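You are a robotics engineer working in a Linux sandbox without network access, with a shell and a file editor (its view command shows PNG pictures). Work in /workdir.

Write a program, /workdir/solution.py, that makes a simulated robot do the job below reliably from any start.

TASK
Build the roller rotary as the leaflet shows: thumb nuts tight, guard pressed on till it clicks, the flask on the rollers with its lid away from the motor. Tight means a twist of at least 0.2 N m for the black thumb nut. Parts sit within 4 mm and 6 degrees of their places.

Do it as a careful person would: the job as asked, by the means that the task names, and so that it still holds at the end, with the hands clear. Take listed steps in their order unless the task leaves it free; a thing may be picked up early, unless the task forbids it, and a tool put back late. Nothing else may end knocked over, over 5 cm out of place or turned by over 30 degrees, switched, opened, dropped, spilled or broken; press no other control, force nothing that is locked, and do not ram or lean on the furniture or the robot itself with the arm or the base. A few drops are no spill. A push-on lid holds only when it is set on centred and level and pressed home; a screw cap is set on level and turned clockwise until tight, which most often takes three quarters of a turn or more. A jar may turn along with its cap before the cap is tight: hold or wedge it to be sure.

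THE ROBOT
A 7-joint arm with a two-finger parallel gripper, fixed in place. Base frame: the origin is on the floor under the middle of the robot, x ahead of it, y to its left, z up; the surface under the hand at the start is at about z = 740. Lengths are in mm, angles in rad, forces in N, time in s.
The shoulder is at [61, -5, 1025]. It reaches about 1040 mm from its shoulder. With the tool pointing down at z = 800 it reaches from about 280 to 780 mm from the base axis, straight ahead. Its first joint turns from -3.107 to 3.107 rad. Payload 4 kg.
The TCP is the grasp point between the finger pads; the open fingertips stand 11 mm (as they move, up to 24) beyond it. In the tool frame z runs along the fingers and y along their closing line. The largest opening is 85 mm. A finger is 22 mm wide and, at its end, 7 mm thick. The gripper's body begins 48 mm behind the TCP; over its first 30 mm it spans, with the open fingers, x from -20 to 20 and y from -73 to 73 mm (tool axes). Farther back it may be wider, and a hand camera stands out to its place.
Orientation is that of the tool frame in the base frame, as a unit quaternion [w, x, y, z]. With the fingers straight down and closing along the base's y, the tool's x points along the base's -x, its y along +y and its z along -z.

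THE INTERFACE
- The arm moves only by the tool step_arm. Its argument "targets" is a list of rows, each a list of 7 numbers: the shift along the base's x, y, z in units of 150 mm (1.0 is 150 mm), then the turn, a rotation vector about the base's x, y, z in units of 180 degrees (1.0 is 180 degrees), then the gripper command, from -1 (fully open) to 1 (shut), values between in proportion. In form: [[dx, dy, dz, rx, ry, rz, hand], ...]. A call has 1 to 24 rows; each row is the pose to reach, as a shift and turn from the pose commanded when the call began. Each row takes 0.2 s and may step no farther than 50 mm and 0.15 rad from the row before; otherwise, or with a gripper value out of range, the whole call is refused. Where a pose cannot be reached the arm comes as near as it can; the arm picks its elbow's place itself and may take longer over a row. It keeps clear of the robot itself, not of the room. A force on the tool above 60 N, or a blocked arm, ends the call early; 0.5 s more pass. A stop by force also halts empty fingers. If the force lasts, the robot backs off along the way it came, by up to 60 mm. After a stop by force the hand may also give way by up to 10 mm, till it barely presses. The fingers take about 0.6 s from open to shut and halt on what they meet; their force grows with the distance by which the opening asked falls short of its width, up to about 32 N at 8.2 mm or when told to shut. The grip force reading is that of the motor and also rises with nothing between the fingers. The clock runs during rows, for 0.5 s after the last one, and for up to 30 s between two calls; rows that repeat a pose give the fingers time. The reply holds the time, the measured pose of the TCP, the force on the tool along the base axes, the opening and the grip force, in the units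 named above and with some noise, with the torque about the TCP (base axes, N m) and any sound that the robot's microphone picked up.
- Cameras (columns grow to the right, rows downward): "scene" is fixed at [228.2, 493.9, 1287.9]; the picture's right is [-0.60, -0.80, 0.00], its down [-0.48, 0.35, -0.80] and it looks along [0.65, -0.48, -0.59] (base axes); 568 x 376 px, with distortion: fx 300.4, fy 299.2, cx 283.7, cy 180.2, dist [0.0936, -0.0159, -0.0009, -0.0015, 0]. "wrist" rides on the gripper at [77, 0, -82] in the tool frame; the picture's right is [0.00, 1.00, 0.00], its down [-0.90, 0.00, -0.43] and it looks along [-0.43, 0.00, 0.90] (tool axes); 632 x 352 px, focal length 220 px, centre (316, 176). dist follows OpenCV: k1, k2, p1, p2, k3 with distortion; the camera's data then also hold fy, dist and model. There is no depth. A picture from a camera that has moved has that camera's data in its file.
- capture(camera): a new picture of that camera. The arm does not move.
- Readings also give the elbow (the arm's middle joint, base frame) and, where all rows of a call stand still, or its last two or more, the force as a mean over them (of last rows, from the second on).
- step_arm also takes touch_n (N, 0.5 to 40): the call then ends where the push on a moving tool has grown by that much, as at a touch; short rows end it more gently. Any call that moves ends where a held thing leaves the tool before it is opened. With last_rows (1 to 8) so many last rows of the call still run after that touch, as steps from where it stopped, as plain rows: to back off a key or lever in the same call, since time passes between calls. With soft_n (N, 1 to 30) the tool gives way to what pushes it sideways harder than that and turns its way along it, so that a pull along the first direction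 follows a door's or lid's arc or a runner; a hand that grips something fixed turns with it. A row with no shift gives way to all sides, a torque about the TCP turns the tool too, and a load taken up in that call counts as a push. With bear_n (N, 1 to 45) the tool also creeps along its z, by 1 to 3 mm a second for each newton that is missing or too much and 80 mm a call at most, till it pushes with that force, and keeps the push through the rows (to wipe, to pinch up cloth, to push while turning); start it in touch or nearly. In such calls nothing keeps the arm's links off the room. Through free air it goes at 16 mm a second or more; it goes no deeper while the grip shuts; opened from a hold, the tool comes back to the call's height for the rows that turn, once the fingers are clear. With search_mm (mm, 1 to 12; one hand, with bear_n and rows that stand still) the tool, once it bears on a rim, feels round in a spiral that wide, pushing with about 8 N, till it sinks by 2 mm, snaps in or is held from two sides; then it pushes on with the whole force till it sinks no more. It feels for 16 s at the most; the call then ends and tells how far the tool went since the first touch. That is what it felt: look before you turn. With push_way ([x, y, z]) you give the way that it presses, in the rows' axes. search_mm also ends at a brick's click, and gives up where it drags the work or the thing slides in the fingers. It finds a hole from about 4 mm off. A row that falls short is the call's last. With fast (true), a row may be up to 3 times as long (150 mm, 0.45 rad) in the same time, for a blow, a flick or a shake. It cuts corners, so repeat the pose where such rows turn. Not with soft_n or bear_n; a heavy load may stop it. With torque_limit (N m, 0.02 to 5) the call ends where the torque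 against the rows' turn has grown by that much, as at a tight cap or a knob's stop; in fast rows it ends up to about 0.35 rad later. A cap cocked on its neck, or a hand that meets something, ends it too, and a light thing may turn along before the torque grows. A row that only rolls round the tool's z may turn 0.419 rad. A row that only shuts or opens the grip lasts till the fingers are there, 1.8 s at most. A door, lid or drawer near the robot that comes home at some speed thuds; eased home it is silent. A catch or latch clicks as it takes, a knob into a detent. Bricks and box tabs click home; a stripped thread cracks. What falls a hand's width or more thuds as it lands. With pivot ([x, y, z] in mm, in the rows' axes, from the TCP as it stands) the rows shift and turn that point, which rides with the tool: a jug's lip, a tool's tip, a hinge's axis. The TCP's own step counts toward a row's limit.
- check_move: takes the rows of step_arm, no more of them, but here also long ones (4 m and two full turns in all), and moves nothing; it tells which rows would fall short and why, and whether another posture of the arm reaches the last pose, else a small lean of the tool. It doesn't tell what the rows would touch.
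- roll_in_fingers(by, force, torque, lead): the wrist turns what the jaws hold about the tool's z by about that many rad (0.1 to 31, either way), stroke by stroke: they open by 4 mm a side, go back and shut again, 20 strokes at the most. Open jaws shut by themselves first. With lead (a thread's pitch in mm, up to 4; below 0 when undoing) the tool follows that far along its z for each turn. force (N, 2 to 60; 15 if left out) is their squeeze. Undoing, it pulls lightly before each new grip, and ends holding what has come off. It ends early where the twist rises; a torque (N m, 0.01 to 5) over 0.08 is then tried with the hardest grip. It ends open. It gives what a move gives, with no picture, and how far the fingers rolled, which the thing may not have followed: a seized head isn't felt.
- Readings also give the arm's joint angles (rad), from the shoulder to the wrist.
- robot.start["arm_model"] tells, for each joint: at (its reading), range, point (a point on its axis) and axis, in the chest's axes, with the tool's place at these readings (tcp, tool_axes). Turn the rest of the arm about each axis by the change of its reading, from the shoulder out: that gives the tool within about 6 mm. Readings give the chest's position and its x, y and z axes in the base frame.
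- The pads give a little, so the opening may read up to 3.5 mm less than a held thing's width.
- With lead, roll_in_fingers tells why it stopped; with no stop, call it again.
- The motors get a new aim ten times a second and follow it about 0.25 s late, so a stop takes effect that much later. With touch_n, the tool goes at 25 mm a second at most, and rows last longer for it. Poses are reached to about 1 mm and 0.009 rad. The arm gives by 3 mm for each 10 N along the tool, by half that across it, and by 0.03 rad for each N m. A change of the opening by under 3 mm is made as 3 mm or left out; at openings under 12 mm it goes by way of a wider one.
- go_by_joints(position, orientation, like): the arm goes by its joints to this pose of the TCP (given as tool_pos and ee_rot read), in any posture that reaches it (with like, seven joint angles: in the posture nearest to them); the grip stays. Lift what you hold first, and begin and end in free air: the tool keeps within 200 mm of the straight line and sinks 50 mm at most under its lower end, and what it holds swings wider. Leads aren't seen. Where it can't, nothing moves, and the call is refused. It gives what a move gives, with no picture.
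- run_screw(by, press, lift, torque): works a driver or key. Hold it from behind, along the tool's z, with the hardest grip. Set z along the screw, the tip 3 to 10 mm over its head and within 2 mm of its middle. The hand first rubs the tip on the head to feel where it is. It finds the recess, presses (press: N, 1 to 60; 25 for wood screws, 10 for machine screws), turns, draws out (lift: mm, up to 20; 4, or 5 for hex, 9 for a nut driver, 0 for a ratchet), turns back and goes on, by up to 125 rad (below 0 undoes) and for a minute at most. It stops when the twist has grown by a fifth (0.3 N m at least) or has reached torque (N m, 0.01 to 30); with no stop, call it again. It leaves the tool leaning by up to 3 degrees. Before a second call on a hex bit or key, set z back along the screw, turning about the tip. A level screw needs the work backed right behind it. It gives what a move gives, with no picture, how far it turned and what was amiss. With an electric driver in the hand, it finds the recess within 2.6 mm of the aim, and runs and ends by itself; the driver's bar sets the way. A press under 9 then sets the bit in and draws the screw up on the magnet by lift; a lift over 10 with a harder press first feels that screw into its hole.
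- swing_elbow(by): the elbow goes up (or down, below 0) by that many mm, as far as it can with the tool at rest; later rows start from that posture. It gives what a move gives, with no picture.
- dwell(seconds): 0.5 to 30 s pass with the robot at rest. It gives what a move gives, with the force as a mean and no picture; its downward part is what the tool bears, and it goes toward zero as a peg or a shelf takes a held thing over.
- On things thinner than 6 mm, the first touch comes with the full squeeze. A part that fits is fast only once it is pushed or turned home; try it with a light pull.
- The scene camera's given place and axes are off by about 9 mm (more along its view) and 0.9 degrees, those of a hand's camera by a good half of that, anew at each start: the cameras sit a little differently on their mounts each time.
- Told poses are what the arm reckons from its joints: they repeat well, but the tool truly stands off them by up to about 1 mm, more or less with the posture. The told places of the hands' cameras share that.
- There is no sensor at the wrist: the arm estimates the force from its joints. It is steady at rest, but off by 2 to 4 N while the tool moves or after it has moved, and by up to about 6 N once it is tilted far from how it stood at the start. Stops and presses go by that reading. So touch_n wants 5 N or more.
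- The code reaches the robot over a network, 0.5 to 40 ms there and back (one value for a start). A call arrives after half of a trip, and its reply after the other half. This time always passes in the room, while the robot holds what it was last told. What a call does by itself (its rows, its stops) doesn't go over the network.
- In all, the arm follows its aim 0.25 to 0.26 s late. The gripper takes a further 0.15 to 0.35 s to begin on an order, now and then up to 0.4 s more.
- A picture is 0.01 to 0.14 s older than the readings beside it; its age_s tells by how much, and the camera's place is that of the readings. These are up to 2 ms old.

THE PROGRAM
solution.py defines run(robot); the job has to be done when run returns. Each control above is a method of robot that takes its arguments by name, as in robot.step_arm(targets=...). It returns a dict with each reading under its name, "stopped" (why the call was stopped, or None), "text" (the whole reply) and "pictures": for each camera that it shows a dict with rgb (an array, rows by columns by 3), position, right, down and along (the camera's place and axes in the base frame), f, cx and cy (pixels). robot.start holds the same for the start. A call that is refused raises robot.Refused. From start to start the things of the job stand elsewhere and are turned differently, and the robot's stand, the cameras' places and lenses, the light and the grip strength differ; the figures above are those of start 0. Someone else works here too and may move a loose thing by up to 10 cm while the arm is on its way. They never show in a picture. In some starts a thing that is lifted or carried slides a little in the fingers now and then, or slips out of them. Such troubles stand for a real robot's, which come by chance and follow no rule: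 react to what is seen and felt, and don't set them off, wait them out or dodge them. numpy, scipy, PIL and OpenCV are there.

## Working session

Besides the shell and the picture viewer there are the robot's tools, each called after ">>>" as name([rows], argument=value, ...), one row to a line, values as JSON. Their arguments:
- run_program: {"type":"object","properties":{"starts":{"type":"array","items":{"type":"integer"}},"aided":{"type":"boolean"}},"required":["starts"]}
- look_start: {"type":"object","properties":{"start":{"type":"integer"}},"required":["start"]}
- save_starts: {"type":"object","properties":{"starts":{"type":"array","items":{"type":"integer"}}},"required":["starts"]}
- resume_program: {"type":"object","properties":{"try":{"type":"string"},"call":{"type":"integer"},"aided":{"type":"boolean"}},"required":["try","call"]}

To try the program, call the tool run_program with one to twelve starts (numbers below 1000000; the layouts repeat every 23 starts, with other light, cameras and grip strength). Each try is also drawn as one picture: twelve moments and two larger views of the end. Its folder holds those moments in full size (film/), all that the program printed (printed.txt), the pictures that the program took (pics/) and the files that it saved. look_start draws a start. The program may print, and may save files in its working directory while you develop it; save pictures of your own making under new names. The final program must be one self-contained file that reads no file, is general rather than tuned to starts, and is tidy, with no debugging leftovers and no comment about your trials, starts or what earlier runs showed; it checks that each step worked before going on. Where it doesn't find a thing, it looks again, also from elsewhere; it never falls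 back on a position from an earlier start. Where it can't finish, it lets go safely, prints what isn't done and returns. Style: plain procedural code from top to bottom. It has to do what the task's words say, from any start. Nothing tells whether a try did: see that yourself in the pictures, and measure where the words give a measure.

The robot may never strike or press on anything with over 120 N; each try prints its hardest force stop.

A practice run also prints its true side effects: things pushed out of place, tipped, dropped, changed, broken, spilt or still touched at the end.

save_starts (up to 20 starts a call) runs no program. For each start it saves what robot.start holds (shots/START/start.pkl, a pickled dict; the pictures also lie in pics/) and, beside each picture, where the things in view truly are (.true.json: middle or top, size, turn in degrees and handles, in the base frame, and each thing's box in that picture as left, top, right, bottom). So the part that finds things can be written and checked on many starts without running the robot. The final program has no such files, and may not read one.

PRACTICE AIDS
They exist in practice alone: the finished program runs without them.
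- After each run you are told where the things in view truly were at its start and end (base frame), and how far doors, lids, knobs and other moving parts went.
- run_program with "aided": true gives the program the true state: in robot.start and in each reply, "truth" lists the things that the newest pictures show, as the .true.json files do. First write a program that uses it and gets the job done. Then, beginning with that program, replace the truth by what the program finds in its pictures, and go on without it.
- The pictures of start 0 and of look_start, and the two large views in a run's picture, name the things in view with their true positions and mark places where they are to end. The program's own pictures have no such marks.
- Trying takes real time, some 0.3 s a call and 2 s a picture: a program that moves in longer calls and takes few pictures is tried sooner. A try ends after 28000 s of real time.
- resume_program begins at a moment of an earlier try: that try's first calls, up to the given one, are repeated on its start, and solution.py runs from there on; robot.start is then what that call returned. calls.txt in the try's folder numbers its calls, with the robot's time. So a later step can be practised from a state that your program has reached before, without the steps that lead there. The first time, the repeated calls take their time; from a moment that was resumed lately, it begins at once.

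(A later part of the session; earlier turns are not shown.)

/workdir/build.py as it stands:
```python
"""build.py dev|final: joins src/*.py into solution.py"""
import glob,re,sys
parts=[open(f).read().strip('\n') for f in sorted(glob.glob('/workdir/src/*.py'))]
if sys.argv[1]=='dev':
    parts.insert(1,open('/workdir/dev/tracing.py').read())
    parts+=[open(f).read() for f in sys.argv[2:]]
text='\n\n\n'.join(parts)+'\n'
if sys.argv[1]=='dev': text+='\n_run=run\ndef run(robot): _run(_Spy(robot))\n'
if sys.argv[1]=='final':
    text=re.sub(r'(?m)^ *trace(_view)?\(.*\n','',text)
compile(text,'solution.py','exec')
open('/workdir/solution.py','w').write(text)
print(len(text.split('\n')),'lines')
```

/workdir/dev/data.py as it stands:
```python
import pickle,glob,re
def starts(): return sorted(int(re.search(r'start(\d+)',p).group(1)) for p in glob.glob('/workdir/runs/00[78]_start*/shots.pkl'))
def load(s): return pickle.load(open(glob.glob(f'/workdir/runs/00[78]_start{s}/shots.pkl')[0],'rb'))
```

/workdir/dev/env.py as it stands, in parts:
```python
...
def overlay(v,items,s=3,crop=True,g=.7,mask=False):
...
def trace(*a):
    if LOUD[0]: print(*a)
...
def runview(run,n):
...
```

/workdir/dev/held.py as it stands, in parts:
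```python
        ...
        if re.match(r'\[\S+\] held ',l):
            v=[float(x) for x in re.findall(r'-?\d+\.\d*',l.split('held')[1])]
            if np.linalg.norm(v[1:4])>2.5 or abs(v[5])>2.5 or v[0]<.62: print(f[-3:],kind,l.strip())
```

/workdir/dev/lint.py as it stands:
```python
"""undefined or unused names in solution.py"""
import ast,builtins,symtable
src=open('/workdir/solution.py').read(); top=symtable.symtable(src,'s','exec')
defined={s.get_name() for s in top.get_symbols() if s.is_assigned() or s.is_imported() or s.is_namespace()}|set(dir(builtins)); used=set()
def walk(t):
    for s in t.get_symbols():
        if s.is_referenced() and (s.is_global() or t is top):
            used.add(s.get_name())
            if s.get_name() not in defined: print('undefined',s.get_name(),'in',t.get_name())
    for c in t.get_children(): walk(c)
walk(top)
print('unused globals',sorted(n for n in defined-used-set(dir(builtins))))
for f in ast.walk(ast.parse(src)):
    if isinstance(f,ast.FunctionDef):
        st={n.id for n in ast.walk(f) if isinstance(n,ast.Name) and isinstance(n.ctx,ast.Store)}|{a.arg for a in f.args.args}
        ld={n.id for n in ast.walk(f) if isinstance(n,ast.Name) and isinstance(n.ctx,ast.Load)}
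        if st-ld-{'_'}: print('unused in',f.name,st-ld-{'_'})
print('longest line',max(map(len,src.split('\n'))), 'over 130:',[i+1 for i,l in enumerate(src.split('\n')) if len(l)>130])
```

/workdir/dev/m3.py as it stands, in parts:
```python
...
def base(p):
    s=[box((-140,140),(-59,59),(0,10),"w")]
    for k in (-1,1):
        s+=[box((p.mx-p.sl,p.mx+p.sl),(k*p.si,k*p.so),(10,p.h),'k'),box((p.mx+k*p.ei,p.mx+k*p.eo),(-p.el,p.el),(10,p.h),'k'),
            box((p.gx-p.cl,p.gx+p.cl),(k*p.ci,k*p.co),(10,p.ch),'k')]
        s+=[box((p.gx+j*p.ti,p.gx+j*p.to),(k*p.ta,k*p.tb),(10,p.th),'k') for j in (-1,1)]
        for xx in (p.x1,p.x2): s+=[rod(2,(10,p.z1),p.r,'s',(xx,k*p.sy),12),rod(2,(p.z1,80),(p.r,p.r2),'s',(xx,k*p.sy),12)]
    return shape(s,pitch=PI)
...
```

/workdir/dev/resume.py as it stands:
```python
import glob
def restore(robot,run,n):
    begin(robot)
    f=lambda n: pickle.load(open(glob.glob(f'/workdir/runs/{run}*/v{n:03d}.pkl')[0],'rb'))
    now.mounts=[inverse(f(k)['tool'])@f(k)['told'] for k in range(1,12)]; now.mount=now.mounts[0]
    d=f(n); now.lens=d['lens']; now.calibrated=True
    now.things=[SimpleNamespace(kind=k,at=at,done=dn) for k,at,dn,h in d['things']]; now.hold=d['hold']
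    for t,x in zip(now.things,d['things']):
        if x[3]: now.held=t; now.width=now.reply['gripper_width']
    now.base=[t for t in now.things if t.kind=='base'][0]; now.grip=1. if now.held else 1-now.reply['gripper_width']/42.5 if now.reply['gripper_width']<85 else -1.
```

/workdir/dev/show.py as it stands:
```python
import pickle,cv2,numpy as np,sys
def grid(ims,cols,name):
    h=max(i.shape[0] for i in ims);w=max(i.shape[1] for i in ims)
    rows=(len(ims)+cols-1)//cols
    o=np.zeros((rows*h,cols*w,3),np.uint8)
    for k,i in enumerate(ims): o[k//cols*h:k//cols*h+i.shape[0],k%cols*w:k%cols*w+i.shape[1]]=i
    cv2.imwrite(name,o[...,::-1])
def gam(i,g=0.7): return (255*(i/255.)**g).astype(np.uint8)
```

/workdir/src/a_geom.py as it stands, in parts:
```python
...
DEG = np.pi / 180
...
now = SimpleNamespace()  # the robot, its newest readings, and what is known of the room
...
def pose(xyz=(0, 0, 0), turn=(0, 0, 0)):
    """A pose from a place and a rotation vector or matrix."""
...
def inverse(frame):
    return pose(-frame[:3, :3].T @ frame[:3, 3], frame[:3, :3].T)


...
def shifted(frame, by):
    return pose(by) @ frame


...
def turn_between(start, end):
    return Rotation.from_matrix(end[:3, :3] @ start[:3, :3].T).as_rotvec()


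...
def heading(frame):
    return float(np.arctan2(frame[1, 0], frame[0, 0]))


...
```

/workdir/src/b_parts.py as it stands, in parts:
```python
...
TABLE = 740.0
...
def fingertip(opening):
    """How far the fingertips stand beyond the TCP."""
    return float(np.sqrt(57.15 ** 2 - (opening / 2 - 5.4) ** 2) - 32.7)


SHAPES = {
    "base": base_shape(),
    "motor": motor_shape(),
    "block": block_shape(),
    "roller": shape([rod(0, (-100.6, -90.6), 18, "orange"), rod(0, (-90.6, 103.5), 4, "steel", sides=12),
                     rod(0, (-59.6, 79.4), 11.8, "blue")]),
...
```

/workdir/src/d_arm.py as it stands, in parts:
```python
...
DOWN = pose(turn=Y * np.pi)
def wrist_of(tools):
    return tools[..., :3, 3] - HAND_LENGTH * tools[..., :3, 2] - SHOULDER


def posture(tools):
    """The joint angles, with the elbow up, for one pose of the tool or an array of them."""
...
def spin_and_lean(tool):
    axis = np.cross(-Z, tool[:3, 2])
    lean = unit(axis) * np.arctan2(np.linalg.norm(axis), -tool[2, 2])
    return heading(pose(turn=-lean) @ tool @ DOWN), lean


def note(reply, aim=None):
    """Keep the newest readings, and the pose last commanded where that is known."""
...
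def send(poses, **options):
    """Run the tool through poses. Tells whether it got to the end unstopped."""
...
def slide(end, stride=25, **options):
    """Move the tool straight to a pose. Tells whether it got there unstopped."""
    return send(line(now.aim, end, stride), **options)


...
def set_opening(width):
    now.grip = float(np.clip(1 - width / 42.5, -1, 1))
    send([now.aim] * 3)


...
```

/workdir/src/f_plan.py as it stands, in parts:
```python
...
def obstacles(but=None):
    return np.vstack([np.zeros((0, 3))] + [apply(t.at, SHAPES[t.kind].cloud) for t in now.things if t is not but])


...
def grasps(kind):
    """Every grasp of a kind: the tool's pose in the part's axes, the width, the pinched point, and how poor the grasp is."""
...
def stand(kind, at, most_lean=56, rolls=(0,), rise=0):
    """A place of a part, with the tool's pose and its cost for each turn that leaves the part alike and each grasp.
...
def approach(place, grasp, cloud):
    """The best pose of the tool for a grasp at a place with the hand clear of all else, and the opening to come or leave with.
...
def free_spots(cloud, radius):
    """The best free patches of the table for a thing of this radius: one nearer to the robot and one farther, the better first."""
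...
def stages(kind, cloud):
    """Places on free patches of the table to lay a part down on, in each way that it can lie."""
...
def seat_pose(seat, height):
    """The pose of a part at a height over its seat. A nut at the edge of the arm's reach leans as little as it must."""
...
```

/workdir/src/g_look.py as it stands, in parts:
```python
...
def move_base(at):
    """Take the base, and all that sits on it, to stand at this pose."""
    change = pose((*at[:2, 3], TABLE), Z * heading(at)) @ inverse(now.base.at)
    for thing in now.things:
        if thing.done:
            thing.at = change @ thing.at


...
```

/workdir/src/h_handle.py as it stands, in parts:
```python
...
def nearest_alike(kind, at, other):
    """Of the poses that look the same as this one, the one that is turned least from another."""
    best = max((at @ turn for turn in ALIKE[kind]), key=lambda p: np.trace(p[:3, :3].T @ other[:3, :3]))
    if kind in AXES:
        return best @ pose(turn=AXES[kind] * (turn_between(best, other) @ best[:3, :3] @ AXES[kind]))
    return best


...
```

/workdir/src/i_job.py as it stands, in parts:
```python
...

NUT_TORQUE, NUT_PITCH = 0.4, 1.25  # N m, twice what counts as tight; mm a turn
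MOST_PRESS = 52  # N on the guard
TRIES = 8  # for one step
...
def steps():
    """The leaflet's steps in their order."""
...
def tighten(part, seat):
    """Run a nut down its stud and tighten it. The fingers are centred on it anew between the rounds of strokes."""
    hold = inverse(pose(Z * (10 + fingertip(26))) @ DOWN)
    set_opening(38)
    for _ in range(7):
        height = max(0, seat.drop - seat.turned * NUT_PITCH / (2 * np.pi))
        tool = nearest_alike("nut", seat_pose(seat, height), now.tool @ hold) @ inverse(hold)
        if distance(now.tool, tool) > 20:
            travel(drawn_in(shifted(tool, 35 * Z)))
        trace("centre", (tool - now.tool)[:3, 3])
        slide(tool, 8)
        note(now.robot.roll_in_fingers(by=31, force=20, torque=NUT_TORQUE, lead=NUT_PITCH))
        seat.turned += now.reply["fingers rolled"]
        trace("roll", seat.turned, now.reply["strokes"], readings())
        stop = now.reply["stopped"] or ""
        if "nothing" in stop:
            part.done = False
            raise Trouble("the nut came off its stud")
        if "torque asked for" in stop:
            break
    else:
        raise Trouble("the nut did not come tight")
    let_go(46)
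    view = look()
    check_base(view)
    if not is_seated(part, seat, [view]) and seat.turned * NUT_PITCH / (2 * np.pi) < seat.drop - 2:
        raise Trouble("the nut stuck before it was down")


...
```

```bash
cd /workdir && grep -v "send\|view\|travel\|follow" runs/016_start130/log.txt | sed -n '/route nut/,$p' | cut -c1-150 | grep -v "TROUBLE\|stock" | head -70; grep stock runs/016_start130/log.txt | head -1; ls runs/016_start130/v*.pkl | tail -1
```

```text
[224|189] route nut [545.66 102.65 739.49] direct [array([-164.88,    0.  ,    0.  ]), array([-164.84,    0.  ,   -0.  ])] 46 46
[235|198] held 0.75 [-0.34 -0.06  0.04] [-0.    0.01 -0.  ]
[235|198] base [ 0.42 -0.06 -0.2 ] -0.06 0.78
[238|201] insert nut (0, 0) short -1.33 [-0.75  0.02] ('TRUE', [-0.6, 0.0, 24.8])
[242|217] pull 0.10 F[3, 4, -2] w25.2 j[0.5, 1.0, 0.5, 1.0, -0.4, 1.3, -2.2]  
[245|220] centre [0.59 0.38 1.26]
[304|313] roll 15.49 5 F[2, 2, 2] w38.0 j[0.6, 1.0, 0.6, 1.0, -0.5, 1.3, -2.7]  
[304|313] centre [ 0.49  0.38 -1.34]
[378|426] roll 31.20 6 F[1, 1, 2] w38.0 j[0.5, 1.0, 0.6, 1.0, -0.5, 1.3, -2.7]  
[378|426] centre [ 0.19  0.48 -1.56]
[428|525] roll 37.69 5 F[0, 2, 2] w38.0 j[0.3, 1.0, 0.0, 1.0, -0.0, 1.2, -0.4] the twist at the wrist rose to the torque asked for 
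[431|527] base [ 0.01  0.38 -0.57] -0.01 0.79
[431|527] seated nut [ 0.11 -0.49 -1.54] 0.47 0.78 ('TRUE', [0.4, 0.0, -0.2])
[431|528] route nut [803.2  279.11 739.4 ] stage [array([-165.28,    3.82,  -14.5 ]), array([-165.  ,    3.88,  -14.49])] 46 46
[444|540] held 0.64 [ 0.07 -0.05  0.05] [-0. -0. -0.]
[450|546] route nut [550.42 149.9  739.58] direct [array([-165.18,   -0.09,   -0.14]), array([-164.91,    0.36,   -1.2 ])] 46 46
[461|555] held 0.79 [ 0.06 -0.13  0.07] [-0.  0.  0.]
[461|555] base [-0.14 -0.23 -0.33] 0.04 0.52
[463|559] insert nut (0, 0) short -1.20 [-0.36 -0.09] ('TRUE', [-0.6, 0.0, 24.8])
[468|577] pull 0.00 F[3, 2, 2] w25.5 j[0.3, 1.2, 0.2, 0.3, -0.2, 1.6, -2.4]  
[471|582] centre [1.28 0.03 2.16]
[532|702] roll 15.31 5 F[-2, 1, 2] w38.0 j[0.3, 1.3, 0.2, 0.2, -0.2, 1.6, -2.8]  
[532|702] centre [-1.88 -1.46 -1.21]
[592|821] roll 27.88 5 F[0, 2, 3] w38.0 j[0.3, 1.2, 0.2, 0.3, -0.2, 1.5, -2.8]  
[592|821] centre [ 0.26  0.15 -1.31]
[657|941] roll 37.53 6 F[-1, 3, 3] w38.0 j[0.3, 1.3, -0.0, 0.3, 0.0, 1.6, -0.3] the twist at the wrist rose to the torque asked for 
[660|943] base [ 0.16  0.18 -0.15] 0.01 0.45
[660|943] seated nut [-0.43  0.12 -0.72] 0.31 0.65 ('TRUE', [0.4, 0.0, -0.2])
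[660|943] route nut [458.58 200.74 739.71] direct [array([-150.39,    0.  ,    0.  ]), array([-179.86,    0.  ,   -0.  ])] 46 46
[672|952] held 0.66 [-0.32 -0.1   0.08] [-0.    0.01 -0.  ]
[672|952] base [-0.26 -0.15 -0.07] -0.05 0.92
[674|955] insert nut (0, 0) short -1.20 [-0.42  0.23] ('TRUE', [0.2, 0.0, 24.8])
[679|970] pull 0.00 F[4, 1, -1] w26.0 j[0.3, 0.9, 0.6, 1.2, -0.5, 1.2, -2.2]  
[681|973] centre [ 0.62 -0.73  1.55]
[754|1103] roll 18.81 6 F[-1, 1, 1] w38.7 j[0.4, 0.9, 0.7, 1.2, -0.6, 1.2, -2.8]  
[754|1103] centre [ 0.12 -0.43 -1.51]
[814|1211] roll 31.37 5 F[-1, 2, 1] w38.7 j[0.4, 1.0, 0.7, 1.2, -0.6, 1.2, -2.8]  
[814|1211] centre [-0.18  0.27 -0.61]
[865|1304] roll 37.87 5 F[-1, 2, 2] w39.3 j[0.1, 0.9, 0.1, 1.1, -0.1, 1.1, -0.5] the twist at the wrist rose to the torque asked for 
[868|1307] base [-0.02  0.08 -0.21] 0.03 0.92
[868|1307] seated nut [-0.24 -0.41 -1.06] 0.53 0.88 ('TRUE', [0.2, 0.0, -0.2])
[868|1307] route nut [546.61 -71.8  739.88] direct [array([164.83,   0.  ,   0.  ]), array([-179.88,    0.  ,   -0.  ])] 46 46
[879|1315] held 0.70 [0.29 0.04 0.07] [ 0. -0. -0.]
[879|1315] base [ 0.29 -0.08  0.67] 0.14 0.47
[881|1318] insert nut (0, 0) short -0.70 [-0.22 -0.68] ('TRUE', [-0.8, 0.0, 24.8])
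[886|1333] pull 0.10 F[-3, 2, -1] w25.5 j[0.2, 1.1, 0.4, 0.6, -0.3, 1.4, -2.3]  
[889|1338] centre [0.06 0.55 1.03]
[949|1444] roll 15.31 5 F[-1, 2, 3] w38.5 j[0.2, 1.2, 0.4, 0.6, -0.4, 1.5, -2.7]  
[949|1444] centre [ 0.06  0.55 -0.53]
[1023|1583] roll 31.02 6 F[-1, 1, 2] w38.5 j[0.2, 1.1, 0.4, 0.6, -0.4, 1.4, -2.7]  
[1023|1583] centre [-0.04  0.55 -0.25]
[1074|1682] roll 37.97 5 F[0, 1, 3] w38.0 j[0.0, 1.1, -0.1, 0.6, 0.1, 1.4, 0.4] the twist at the wrist rose to the torque asked for 
[1077|1684] base [0.05 0.17 0.53] -0.14 0.49
[1077|1684] seated nut [ 3.5   0.67 -0.17] 1.12 0.29 ('TRUE', [-0.8, 0.0, -0.2])
[1093|1694] stock [('guard', [394.0, -50.0, 751.0]), ('flask', [748.0, 351.0, 765.0]), ('rest', [722.0, 465.0, 739.0])] {}
runs/016_start130/v074.pkl
```

```bash
cd /workdir && grep "admit guard" runs/016_start130/log.txt runs/013_start130/log.txt; grep -n "view 6[01]\|view 59" runs/016_start130/log.txt; cd dev; cat > q.py <<'EOF'
from env import *
v=runview('016',61)
g=[t for t in now.things if t.kind=='guard'][0]; print(g.at); print([x for x in now.truth if 'guard' in x['name']])
ims=[]
for n in (61,62):
    v=runview('016',n); g=[t for t in now.things if t.kind=='guard'][0]; ims.append(overlay(v,[(SHAPES['guard'],g.at)],2,crop=False))
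grid(ims,1,'a.png')
EOF
python q.py
```

```text
runs/016_start130/log.txt:[38|38] admit guard [395. -50. 751.] 0.78
runs/013_start130/log.txt:[38|102] admit guard [395. -50. 751.] 0.76
379:[879|1315] view 59 call 228
401:[1077|1684] view 60 call 243
409:[1086|1691] view 61 call 247
[[  0.     0.86  -0.5  394.67]
 [  0.     0.5    0.86 -49.86]
 [  1.    -0.    -0.   750.92]
 [  0.     0.     0.     1.  ]]
[{'name': 'wheel guard', 'centre': [378.0, -21.0, 751.0], 'size': [22.0, 92.0, 66.0], 'yaw': 83.0, 'tilt': 90, 'foot_top_z': [740.0, 762.0]}]
```

View /workdir/dev/a.png

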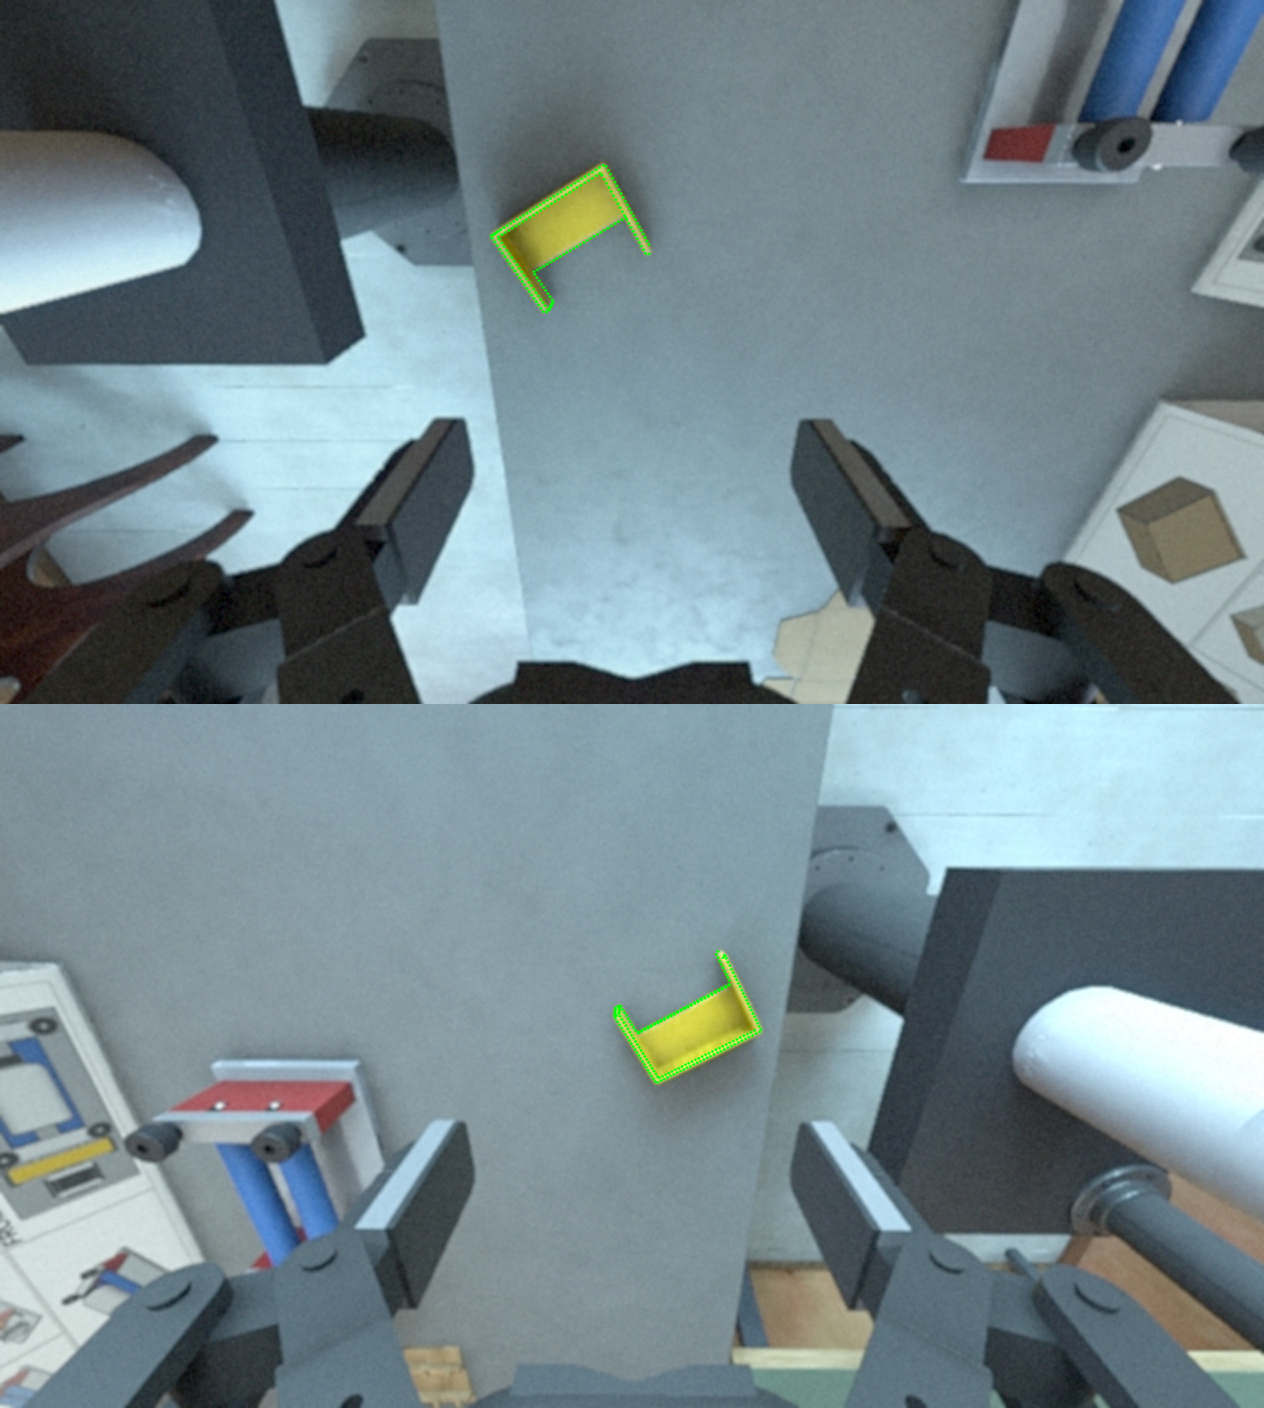

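```bash
cd /workdir/dev; cat > q.py <<'EOF'
from env import *
v=runview('016',62)
g=[t for t in now.things if t.kind=='guard'][0]; seat=steps()[11]
cloud=obstacles(g)
start=stand('guard',g.at,rolls=(0,-3,3,-6,6,-9,9,-12,12)); end=stand('guard',seat_pose(seat,seat.drop),seat.most_lean,rise=seat.rise)
print(np.isfinite(start.least).sum(),np.isfinite(end.least).sum())
G=grasps('guard')
for k in np.flatnonzero(np.isfinite(end.least)):
    a=approach(end,k,cloud)
    if a: print(k,G.points[k],np.r_[spin_and_lean(a.tool)]/DEG,a.opening,np.linalg.norm(wrist_of(a.tool)))
print(sum(bool(approach(start,k,cloud)) for k in np.flatnonzero(np.isfinite(start.least))))
print(free_spots(cloud,SHAPES['guard'].radius), len(stages('guard',cloud)))
end=stand('guard',seat_pose(seat,seat.drop),seat.most_lean,rise=0)
for k in np.flatnonzero(np.isfinite(end.least))[:12]:
    t=end.tools[0,k]; print(k,G.points[k],np.r_[spin_and_lean(t)]/DEG,np.linalg.norm(wrist_of(t)),np.linalg.norm(wrist_of(shifted(t,76*Z))),posture(t))
EOF
python q.py; grep "route guard" ../runs/013_start130/log.txt | cut -c1-200 | head -3
```

```text
576 0
414
[[490 150]
 [490 300]] 120
[600|800] route guard [394.73 -49.98 750.79] stage [array([-59.64, -38.93, -22.63]), array([-60.  ,  38.97,  22.5 ])] 24 24
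[628|819] route guard [491.52 298.4  739.25] direct [array([-149.96,    2.67,   -4.16]), array([-179.96,    0.  ,   -5.  ])] 42 34
[696|884] route guard [491.29 148.31 739.95] direct [array([-149.78,    2.26,   -3.83]), array([-179.96,    0.  ,   -5.  ])] 42 34
```

```bash
cd /workdir && python - <<'EOF'
def sub(f,a,b):
    s=open(f).read(); assert a in s,(f,a); open(f,'w').write(s.replace(a,b,1))
sub('src/g_look.py','''    change = pose((*at[:2, 3], TABLE), Z * heading(at)) @ inverse(now.base.at)
    for thing in now.things:
        if thing.done:
            thing.at = change @ thing.at
''','''    level, back = pose((*at[:2, 3], TABLE), Z * heading(at)), inverse(now.base.at)
    for thing in now.things:
        if thing.done:
            thing.at = level if thing is now.base else level @ back @ thing.at
''')
EOF
cd dev; cat > q.py <<'EOF'
from env import *
v=runview('016',62); print(np.linalg.det(now.base.at))
EOF
python q.py; grep -n "view 24\|view 2[0-9] " ../runs/016_start130/log.txt | head -0; grep -n -B1 -A3 "roll 37.69" ../runs/016_start130/log.txt | cut -c1-120; grep -m1 -A3 "\[431|52" ../runs/016_start130/log.txt | grep view
```

```text
0.9200979064846371
264-[378|427] send 1 {} [-0.39 -0.28  0.06] [ 2.88 -3.42 -1.95] F[1, 0, 1] w38.0 j[0.6, 1.0, 0.6, 1.0, -0.5, 1.3, -2.7] 
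265:[428|525] roll 37.69 5 F[0, 2, 2] w38.0 j[0.3, 1.0, 0.0, 1.0, -0.0, 1.2, -0.4] the twist at the wrist rose to the to
266-[429|526] send 3 {} [ 0.  -0.1  0. ] [ 2.   -0.12  0.01] F[0, 2, 2] w46.0 j[0.3, 1.0, 0.0, 1.0, -0.0, 1.2, -0.4]  
267-[431|527] send 5 {} [-0.09 -0.54 -0.19] [-0.12 -2.    0.01] F[0, 1, 2] w46.0 j[0.3, 0.9, 0.0, 0.9, -0.0, 1.4, -0.4] 
268-[431|527] view 45 call 158
[431|527] view 45 call 158
```

```bash
cd /workdir && cat > dev/x.py <<'EOF'
def nutyaw():
    tr=now.robot.capture(camera='wrist')['truth']
    n=min((x for x in tr if 'nut' in x['name']),key=lambda x:np.linalg.norm(np.array(x['centre'])-now.tool[:3,3]))
    return n['yaw'],[x['yaw'] for x in tr if x['name']=='rotary base']
def run(robot):
    restore(robot,'016_start130',45)
    seats=[s for s in steps() if s.kind=='nut']; seat=seats[0]
    hold = inverse(pose(Z * (10 + fingertip(26))) @ DOWN)
    tool = nearest_alike("nut", seat_pose(seat, 0), now.tool @ hold) @ inverse(hold)
    slide(tool,8); set_opening(0); t=now.aim
    for a in [0,.01,.02,0]+list(-np.arange(1,16)*.008)+[-.15,-.2,-.25,-.3,-.35]:
        send([t@pose(turn=Z*a)]); send([now.aim]*3)
        trace('EXP',f'{a:.3f}',f"{turn_between(t,now.tool)[2]:.3f}",now.reply['wrist_torque'][2],nutyaw())
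EOF
sed -i 's/^    begin(robot)$/    begin(robot)/' dev/resume.py; python build.py dev dev/resume.py dev/x.py
```

```text
1589 lines
```

>>> resume_program(try="016_start130", call=157, aided=true)

```text
start 130: the program ran to its end; ended at 479 s after 74 calls; force stops 0; side effects: roll nut11 is still touched; picture: runs/017_start130/film.png
truly, at the start (base frame, mm): rotary base middle [708.0, 160.0, 780.0], turned -90.0 degrees; drive motor middle [512.0, 13.0, 761.0], turned 54.0 degrees; bearing block middle [618.0, -92.0, 765.0], turned 73.0 degrees; keeper bar middle [707.0, -167.0, 745.0], turned -131.0 degrees; bearing block middle [659.0, -293.0, 765.0], turned -58.0 degrees; keeper bar middle [779.0, -59.0, 745.0], turned -42.0 degrees; blue roller middle [655.0, 464.0, 765.0], turned -88.0 degrees; blue roller middle [518.0, 507.0, 755.0], turned -96.0 degrees; steel flask middle [747.0, 350.0, 767.0], turned -170.0 degrees; black thumb nut middle [458.0, 200.0, 750.0], turned -122.0 degrees; black thumb nut middle [546.0, -73.0, 750.0], turned -101.0 degrees; black thumb nut middle [803.0, 278.0, 750.0], turned 36.0 degrees; black thumb nut middle [546.0, 102.0, 750.0], turned -64.0 degrees; wheel guard middle [378.0, -21.0, 751.0], turned 83.0 degrees
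truly, at the end (base frame, mm): rotary base middle [708.0, 160.0, 780.0], turned -90.0 degrees; drive motor middle [708.0, 258.0, 773.0], turned -90.0 degrees; bearing block middle [708.0, 208.0, 777.0], turned 0.0 degrees; keeper bar middle [707.0, 43.0, 807.0], turned -180.0 degrees; bearing block middle [708.0, 43.0, 777.0], turned 0.0 degrees; keeper bar middle [708.0, 208.0, 807.0], turned 0.0 degrees; blue roller middle [687.0, 134.0, 793.0], turned -90.0 degrees; blue roller middle [729.0, 135.0, 793.0], turned -90.0 degrees; steel flask middle [747.0, 350.0, 767.0], turned -170.0 degrees; black thumb nut middle [458.0, 200.0, 750.0], turned -122.0 degrees; black thumb nut middle [546.0, -73.0, 750.0], turned -101.0 degrees; black thumb nut middle [803.0, 278.0, 750.0], turned 36.0 degrees; black thumb nut middle [665.0, 207.0, 822.0], turned -64.0 degrees; wheel guard middle [378.0, -21.0, 751.0], turned 83.0 degrees; roller rest middle [722.0, 465.0, 749.0], turned -88.0 degrees; rotary leaflet middle [966.0, 145.0, 873.0], turned -94.0 degrees
truly, parts that move: brown gift box left lid wing turns from 90 (shut) to 0 (open) degrees: 0 at the start, 0 to 0 on the way, 0 at the end; brown gift box lid turns from 90 (shut) to 0 (open) degrees: 0 at the start, 0 to 0 on the way, 0 at the end; brown gift box lid flap turns from 90 (shut) to 0 (open) degrees: 0 at the start, 0 to 0 on the way, 0 at the end
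```

```bash
cd /workdir && grep EXP runs/017_start130/log.txt | cut -d' ' -f3-
```

```text
0.000 -0.000 -0.02 (-82.0, [-90.0])
0.010 -0.004 0.11 (-82.0, [-90.0])
0.020 -0.010 0.14 (-82.0, [-90.0])
0.000 -0.006 -0.07 (-82.0, [-90.0])
-0.008 0.008 -0.24 (-82.0, [-90.0])
-0.016 0.012 -0.16 (-82.0, [-90.0])
-0.024 0.018 -0.24 (-81.0, [-90.0])
-0.032 0.028 -0.04 (-81.0, [-90.0])
-0.040 0.034 -0.07 (-81.0, [-90.0])
-0.048 0.046 -0.14 (-80.0, [-90.0])
-0.056 0.050 0.00 (-80.0, [-90.0])
-0.064 0.056 -0.03 (-80.0, [-90.0])
-0.072 0.070 -0.15 (-79.0, [-90.0])
-0.080 0.076 -0.22 (-79.0, [-90.0])
-0.088 0.080 0.00 (-79.0, [-90.0])
-0.096 0.094 -0.26 (-78.0, [-90.0])
-0.104 0.100 -0.13 (-78.0, [-90.0])
-0.112 0.106 -0.30 (-77.0, [-90.0])
-0.120 0.114 -0.12 (-77.0, [-90.0])
-0.150 0.146 -0.07 (-75.0, [-90.0])
-0.200 0.200 -0.19 (-72.0, [-90.0])
-0.250 0.248 -0.15 (-69.0, [-90.0])
-0.300 0.294 -0.12 (-67.0, [-90.0])
-0.350 0.348 -0.23 (-64.0, [-90.0])
```

```bash
cd /workdir && cat > dev/x.py <<'EOF'
def nutyaw():
    tr=now.robot.capture(camera='wrist')['truth']
    n=min((x for x in tr if 'nut' in x['name']),key=lambda x:np.linalg.norm(np.array(x['centre'])-now.tool[:3,3]))
    return n['yaw'],[x['yaw'] for x in tr if x['name']=='rotary base']
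def ramp(t,angles,tag):
    for a in angles:
        send([t@pose(turn=Z*a)]); q=[];m=[]
        for k in range(8): send([now.aim]); q.append(now.reply['wrist_torque'][2]); m.append(-turn_between(t,now.tool)[2])
        trace('EXP',tag,f'{a:.3f}',f"{np.mean(m):.4f}",np.mean(q),np.std(q),nutyaw())
def run(robot):
    restore(robot,'016_start130',45)
    seats=[s for s in steps() if s.kind=='nut']; seat=seats[0]
    hold = inverse(pose(Z * (10 + fingertip(26))) @ DOWN)
    tool = nearest_alike("nut", seat_pose(seat, 0), now.tool @ hold) @ inverse(hold)
    slide(tool,8); t=now.aim
    ramp(t,[.02,.04,0,-.02,-.04,0],'open')
    set_opening(0)
    ramp(t,[0,.01,.02,.03,.04,.05,.06,.08,.06,.04,.03,.02,.01,0,-.01,-.02,-.03,-.04,-.06,-.1],'shut')
EOF
python build.py dev dev/resume.py dev/x.py
```

```text
1594 lines
```

>>> resume_program(try="016_start130", call=157, aided=true)

```text
start 130: the program ran to its end; ended at 601 s after 262 calls; force stops 0; side effects: roll nut11 is still touched; picture: runs/018_start130/film.png
truly, at the start (base frame, mm): rotary base middle [708.0, 160.0, 780.0], turned -90.0 degrees; drive motor middle [512.0, 13.0, 761.0], turned 54.0 degrees; bearing block middle [618.0, -92.0, 765.0], turned 73.0 degrees; keeper bar middle [707.0, -167.0, 745.0], turned -131.0 degrees; bearing block middle [659.0, -293.0, 765.0], turned -58.0 degrees; keeper bar middle [779.0, -59.0, 745.0], turned -42.0 degrees; blue roller middle [655.0, 464.0, 765.0], turned -88.0 degrees; blue roller middle [518.0, 507.0, 755.0], turned -96.0 degrees; steel flask middle [747.0, 350.0, 767.0], turned -170.0 degrees; black thumb nut middle [458.0, 200.0, 750.0], turned -122.0 degrees; black thumb nut middle [546.0, -73.0, 750.0], turned -101.0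 degrees; black thumb nut middle [803.0, 278.0, 750.0], turned 36.0 degrees; black thumb nut middle [546.0, 102.0, 750.0], turned -64.0 degrees; wheel guard middle [378.0, -21.0, 751.0], turned 83.0 degrees
truly, at the end (base frame, mm): rotary base middle [708.0, 160.0, 780.0], turned -90.0 degrees; drive motor middle [708.0, 258.0, 773.0], turned -90.0 degrees; bearing block middle [708.0, 208.0, 777.0], turned 0.0 degrees; keeper bar middle [707.0, 43.0, 807.0], turned -180.0 degrees; bearing block middle [708.0, 43.0, 777.0], turned 0.0 degrees; keeper bar middle [708.0, 208.0, 807.0], turned 0.0 degrees; blue roller middle [687.0, 134.0, 793.0], turned -90.0 degrees; blue roller middle [729.0, 135.0, 793.0], turned -90.0 degrees; steel flask middle [747.0, 350.0, 767.0], turned -170.0 degrees; black thumb nut middle [458.0, 200.0, 750.0], turned -122.0 degrees; black thumb nut middle [546.0, -73.0, 750.0], turned -101.0 degrees; black thumb nut middle [803.0, 278.0, 750.0], turned 36.0 degrees; black thumb nut middle [665.0, 207.0, 822.0], turned -78.0 degrees; wheel guard middle [378.0, -21.0, 751.0], turned 83.0 degrees; roller rest middle [722.0, 465.0, 749.0], turned -88.0 degrees; rotary leaflet middle [966.0, 145.0, 873.0], turned -94.0 degrees
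```

```bash
cd /workdir && grep EXP runs/018_start130/log.txt | cut -d' ' -f3-
```

```text
open 0.020 0.0181 0.01 0.00 (-82.0, [-90.0])
open 0.040 0.0400 -0.24 0.00 (-82.0, [-90.0])
open 0.000 0.0020 -0.05 0.00 (-82.0, [-90.0])
open -0.020 -0.0161 -0.02 0.00 (-82.0, [-90.0])
open -0.040 -0.0401 -0.15 0.00 (-82.0, [-90.0])
open 0.000 0.0000 -0.13 0.00 (-82.0, [-90.0])
shut 0.000 0.0000 -0.15 0.10 (-82.0, [-90.0])
shut 0.010 0.0057 -0.01 0.10 (-82.0, [-90.0])
shut 0.020 0.0130 -0.04 0.04 (-82.0, [-90.0])
shut 0.030 0.0278 0.00 0.07 (-83.0, [-90.0])
shut 0.040 0.0336 -0.02 0.08 (-83.0, [-90.0])
shut 0.050 0.0426 0.03 0.12 (-83.0, [-90.0])
shut 0.060 0.0566 0.05 0.10 (-83.0, [-90.0])
shut 0.080 0.0723 0.08 0.11 (-84.0, [-90.0])
shut 0.060 0.0569 -0.09 0.07 (-84.0, [-90.0])
shut 0.040 0.0381 -0.18 0.15 (-83.0, [-90.0])
shut 0.030 0.0288 -0.22 0.08 (-83.0, [-90.0])
shut 0.020 0.0203 -0.30 0.08 (-83.0, [-90.0])
shut 0.010 0.0112 -0.20 0.09 (-83.0, [-90.0])
shut 0.000 0.0045 -0.22 0.07 (-83.0, [-90.0])
shut -0.010 -0.0072 -0.28 0.11 (-82.0, [-90.0])
shut -0.020 -0.0148 -0.27 0.08 (-82.0, [-90.0])
shut -0.030 -0.0243 -0.22 0.12 (-82.0, [-90.0])
shut -0.040 -0.0353 -0.18 0.07 (-81.0, [-90.0])
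shut -0.060 -0.0550 -0.29 0.11 (-80.0, [-90.0])
shut -0.100 -0.0966 -0.36 0.16 (-78.0, [-90.0])
```

```bash
cd /workdir && cat > dev/x.py <<'EOF'
def nutyaw():
    tr=now.robot.capture(camera='wrist')['truth']
    n=min((x for x in tr if 'nut' in x['name']),key=lambda x:np.linalg.norm(np.array(x['centre'])-now.tool[:3,3]))
    return n['yaw'],[x['yaw'] for x in tr if x['name']=='rotary base']
def run(robot):
    restore(robot,'016_start130',45)
    seats=[s for s in steps() if s.kind=='nut']; seat=seats[0]
    hold = inverse(pose(Z * (10 + fingertip(26))) @ DOWN)
    tool = nearest_alike("nut", seat_pose(seat, 0), now.tool @ hold) @ inverse(hold)
    slide(tool,8); t=now.aim
    def test(tag,lim,step,n):
        set_opening(36); slide(t); set_opening(0)
        send([t@pose(turn=Z*step*k) for k in range(1,n+1)],torque_limit=lim)
        trace('EXP',tag,lim,f"tool {-turn_between(t,now.tool)[2]/DEG:.1f}",now.reply['wrist_torque'][2],(now.reply['stopped'] or '')[:50],nutyaw())
    for lim in (.15,.25,.35,.45): test('+',lim,.02,15)
    for lim in (.15,.25,.35): test('-',lim,-.02,5)
    test('back',5,-.1,10)
    for lim in (.1,.15,.25,.35,.45,.6): test('+',lim,.03,20)
    for tq in (.3,.4,.5,.6):
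        set_opening(38); slide(t)
        note(now.robot.roll_in_fingers(by=3, force=20, torque=tq, lead=1.25)); trace('EXP roll',tq,now.reply['fingers rolled'],now.reply['strokes'],now.reply['stopped'],nutyaw())
EOF
python build.py dev dev/resume.py dev/x.py
```

```text
1597 lines
```

>>> resume_program(try="016_start130", call=157, aided=true)

```text
start 130: the program ran to its end; ended at 576 s after 87 calls; force stops 0; side effects: none; picture: runs/019_start130/film.png
truly, at the start (base frame, mm): rotary base middle [708.0, 160.0, 780.0], turned -90.0 degrees; drive motor middle [512.0, 13.0, 761.0], turned 54.0 degrees; bearing block middle [618.0, -92.0, 765.0], turned 73.0 degrees; keeper bar middle [707.0, -167.0, 745.0], turned -131.0 degrees; bearing block middle [659.0, -293.0, 765.0], turned -58.0 degrees; keeper bar middle [779.0, -59.0, 745.0], turned -42.0 degrees; blue roller middle [655.0, 464.0, 765.0], turned -88.0 degrees; blue roller middle [518.0, 507.0, 755.0], turned -96.0 degrees; steel flask middle [747.0, 350.0, 767.0], turned -170.0 degrees; black thumb nut middle [458.0, 200.0, 750.0], turned -122.0 degrees; black thumb nut middle [546.0, -73.0, 750.0], turned -101.0 degrees; black thumb nut middle [803.0, 278.0, 750.0], turned 36.0 degrees; black thumb nut middle [546.0, 102.0, 750.0], turned -64.0 degrees; wheel guard middle [378.0, -21.0, 751.0], turned 83.0 degrees
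truly, at the end (base frame, mm): rotary base middle [708.0, 160.0, 780.0], turned -90.0 degrees; drive motor middle [708.0, 258.0, 773.0], turned -90.0 degrees; bearing block middle [708.0, 208.0, 777.0], turned 0.0 degrees; keeper bar middle [707.0, 43.0, 807.0], turned -180.0 degrees; bearing block middle [708.0, 43.0, 777.0], turned 0.0 degrees; keeper bar middle [708.0, 208.0, 807.0], turned 0.0 degrees; blue roller middle [687.0, 134.0, 793.0], turned -90.0 degrees; blue roller middle [729.0, 135.0, 793.0], turned -90.0 degrees; steel flask middle [747.0, 350.0, 767.0], turned -170.0 degrees; black thumb nut middle [458.0, 200.0, 750.0], turned -122.0 degrees; black thumb nut middle [546.0, -73.0, 750.0], turned -101.0 degrees; black thumb nut middle [803.0, 278.0, 750.0], turned 36.0 degrees; black thumb nut middle [665.0, 207.0, 822.0], turned -94.0 degrees; wheel guard middle [378.0, -21.0, 751.0], turned 83.0 degrees; roller rest middle [722.0, 465.0, 749.0], turned -88.0 degrees; rotary leaflet middle [966.0, 145.0, 873.0], turned -94.0 degrees
```

```bash
cd /workdir && grep "EXP\|HEARD" runs/019_start130/log.txt | cut -d' ' -f2-
```

```text
EXP + 0.15 tool 0.3 -0.10 stopped in row 2: the torque grew by the amount as (-82.0, [-90.0])
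EXP + 0.25 tool 0.2 -0.23 stopped in row 3: the torque grew by the amount as (-82.0, [-90.0])
EXP + 0.35 tool 0.3 -0.29 stopped in row 3: the torque grew by the amount as (-82.0, [-90.0])
EXP + 0.45 tool 0.9 -0.47 stopped in row 3: the torque grew by the amount as (-82.0, [-90.0])
EXP - 0.15 tool -1.3 -0.04 stopped in row 3: the torque grew by the amount as (-82.0, [-90.0])
EXP - 0.25 tool -0.3 0.13 stopped in row 3: the torque grew by the amount as (-81.0, [-90.0])
EXP - 0.35 tool -0.3 0.18 stopped in row 3: the torque grew by the amount as (-81.0, [-90.0])
EXP back 5 tool -57.0 -0.09  (-24.0, [-90.0])
EXP + 0.10 tool 4.0 -0.16 stopped in row 4: the torque grew by the amount as (-27.0, [-90.0])
EXP + 0.15 tool 9.3 -0.08 stopped in row 7: the torque grew by the amount as (-36.0, [-90.0])
EXP + 0.25 tool 26.7 -0.04 stopped in row 16: the torque grew by the amount a (-63.0, [-90.0])
EXP + 0.35 tool 8.6 -0.06 stopped in row 6: the torque grew by the amount as (-72.0, [-90.0])
EXP + 0.45 tool 10.0 -0.10 stopped in row 7: the torque grew by the amount as (-81.0, [-90.0])
EXP + 0.60 tool 13.4 -0.21 stopped in row 10: the torque grew by the amount a (-92.0, [-90.0])
EXP roll 0.30 0.19 2 the twist at the wrist rose to the torque asked for (-92.0, [-90.0])
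EXP roll 0.40 0.02 2 the twist at the wrist rose to the torque asked for (-92.0, [-90.0])
EXP roll 0.50 0.02 2 the twist at the wrist rose to the torque asked for (-93.0, [-90.0])
EXP roll 0.60 0.51 2 the twist at the wrist rose to the torque asked for (-94.0, [-90.0])
```

```bash
cd /workdir && python - <<'EOF'
def sub(f,a,b):
    s=open(f).read(); assert a in s,(f,a); open(f,'w').write(s.replace(a,b,1))
f='src/i_job.py'
sub(f,'''NUT_TORQUE, NUT_PITCH = 0.4, 1.25  # N m, twice what counts as tight; mm a turn
''','''NUT_TORQUES = 0.4, 0.3  # N m, well over what counts as tight; the second is for fingers that slip at the first
NUT_PITCH = 1.25  # mm a turn
''')
sub(f,'''    """Run a nut down its stud and tighten it. The fingers are centred on it anew between the rounds of strokes."""
    hold = inverse(pose(Z * (10 + fingertip(26))) @ DOWN)
    set_opening(38)
    for _ in range(7):
        height = max(0, seat.drop - seat.turned * NUT_PITCH / (2 * np.pi))
        tool = nearest_alike("nut", seat_pose(seat, height), now.tool @ hold) @ inverse(hold)
''','''    """Run a nut down its stud till it has twice withstood the torque, centring the fingers on it anew for each round."""
    hold, withstood = inverse(pose(Z * (10 + fingertip(26))) @ DOWN), 0

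    def height():
        return seat.drop - seat.turned * NUT_PITCH / (2 * np.pi)

    set_opening(38)
    for _ in range(9):
        tool = nearest_alike("nut", seat_pose(seat, max(height(), 0)), now.tool @ hold) @ inverse(hold)
''')
sub(f,'torque=NUT_TORQUE, lead','torque=NUT_TORQUES[height() < -3], lead')
sub(f,'''        if "torque asked for" in stop:
            break
''','''        withstood = withstood + 1 if "torque asked for" in stop else 0
        if withstood == 2:
            break
''')
sub(f,'and seat.turned * NUT_PITCH / (2 * np.pi) < seat.drop - 2:','and height() > 2:')
EOF
python build.py dev; python dev/lint.py | head -3
cat > dev/rep.py <<'EOF'
"""rep.py RUN: short report of each try of a batch"""
import glob,sys,re,pickle,numpy as np
N={'drive motor':'motor','bearing block':'block','keeper bar':'bar','blue roller':'roller','steel flask':'flask','black thumb nut':'nut','wheel guard':'guard','rotary base':'base'}
for d in sorted(glob.glob(f'/workdir/runs/{sys.argv[1]}_*')):
    L=open(d+'/log.txt').read().split('\n'); s=int(d.split('start')[1])
    print(f'== {s} (layout {s%23})',L[-2][:14],open(d+'/printed.txt').read().strip().split('\n')[-1][:100])
    for l in L:
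        if 'TROUBLE' in l: print('   ',re.sub(r'; the commanded.*|stopped in ','',l)[:120])
        elif ' insert ' in l and '(0, 0)' not in l: print('   ',l[:110])
        elif ' pull ' in l and float(l.split()[2])>0.5: print('   ',l[:40])
        elif ' base [' in l:
            x=[float(v) for v in re.findall(r'-?\d+\.\d*',l.split('base')[1])]
            if np.hypot(*x[:2])>2.2 or x[-1]<0.4: print('   ',l[:70])
        elif ' survey ' in l and not l.endswith('{}'): print('    missing',l[l.rindex('{'):])
    t=[l.split()[2] for l in L if ' roll ' in l and 'asked' in l]; print('    tight at',*t)
EOF
```

```text
1565 lines
unused globals []
longest line 182 over 130: [188, 192, 195, 201, 282, 538, 638, 786, 902, 974, 999, 1351]
```

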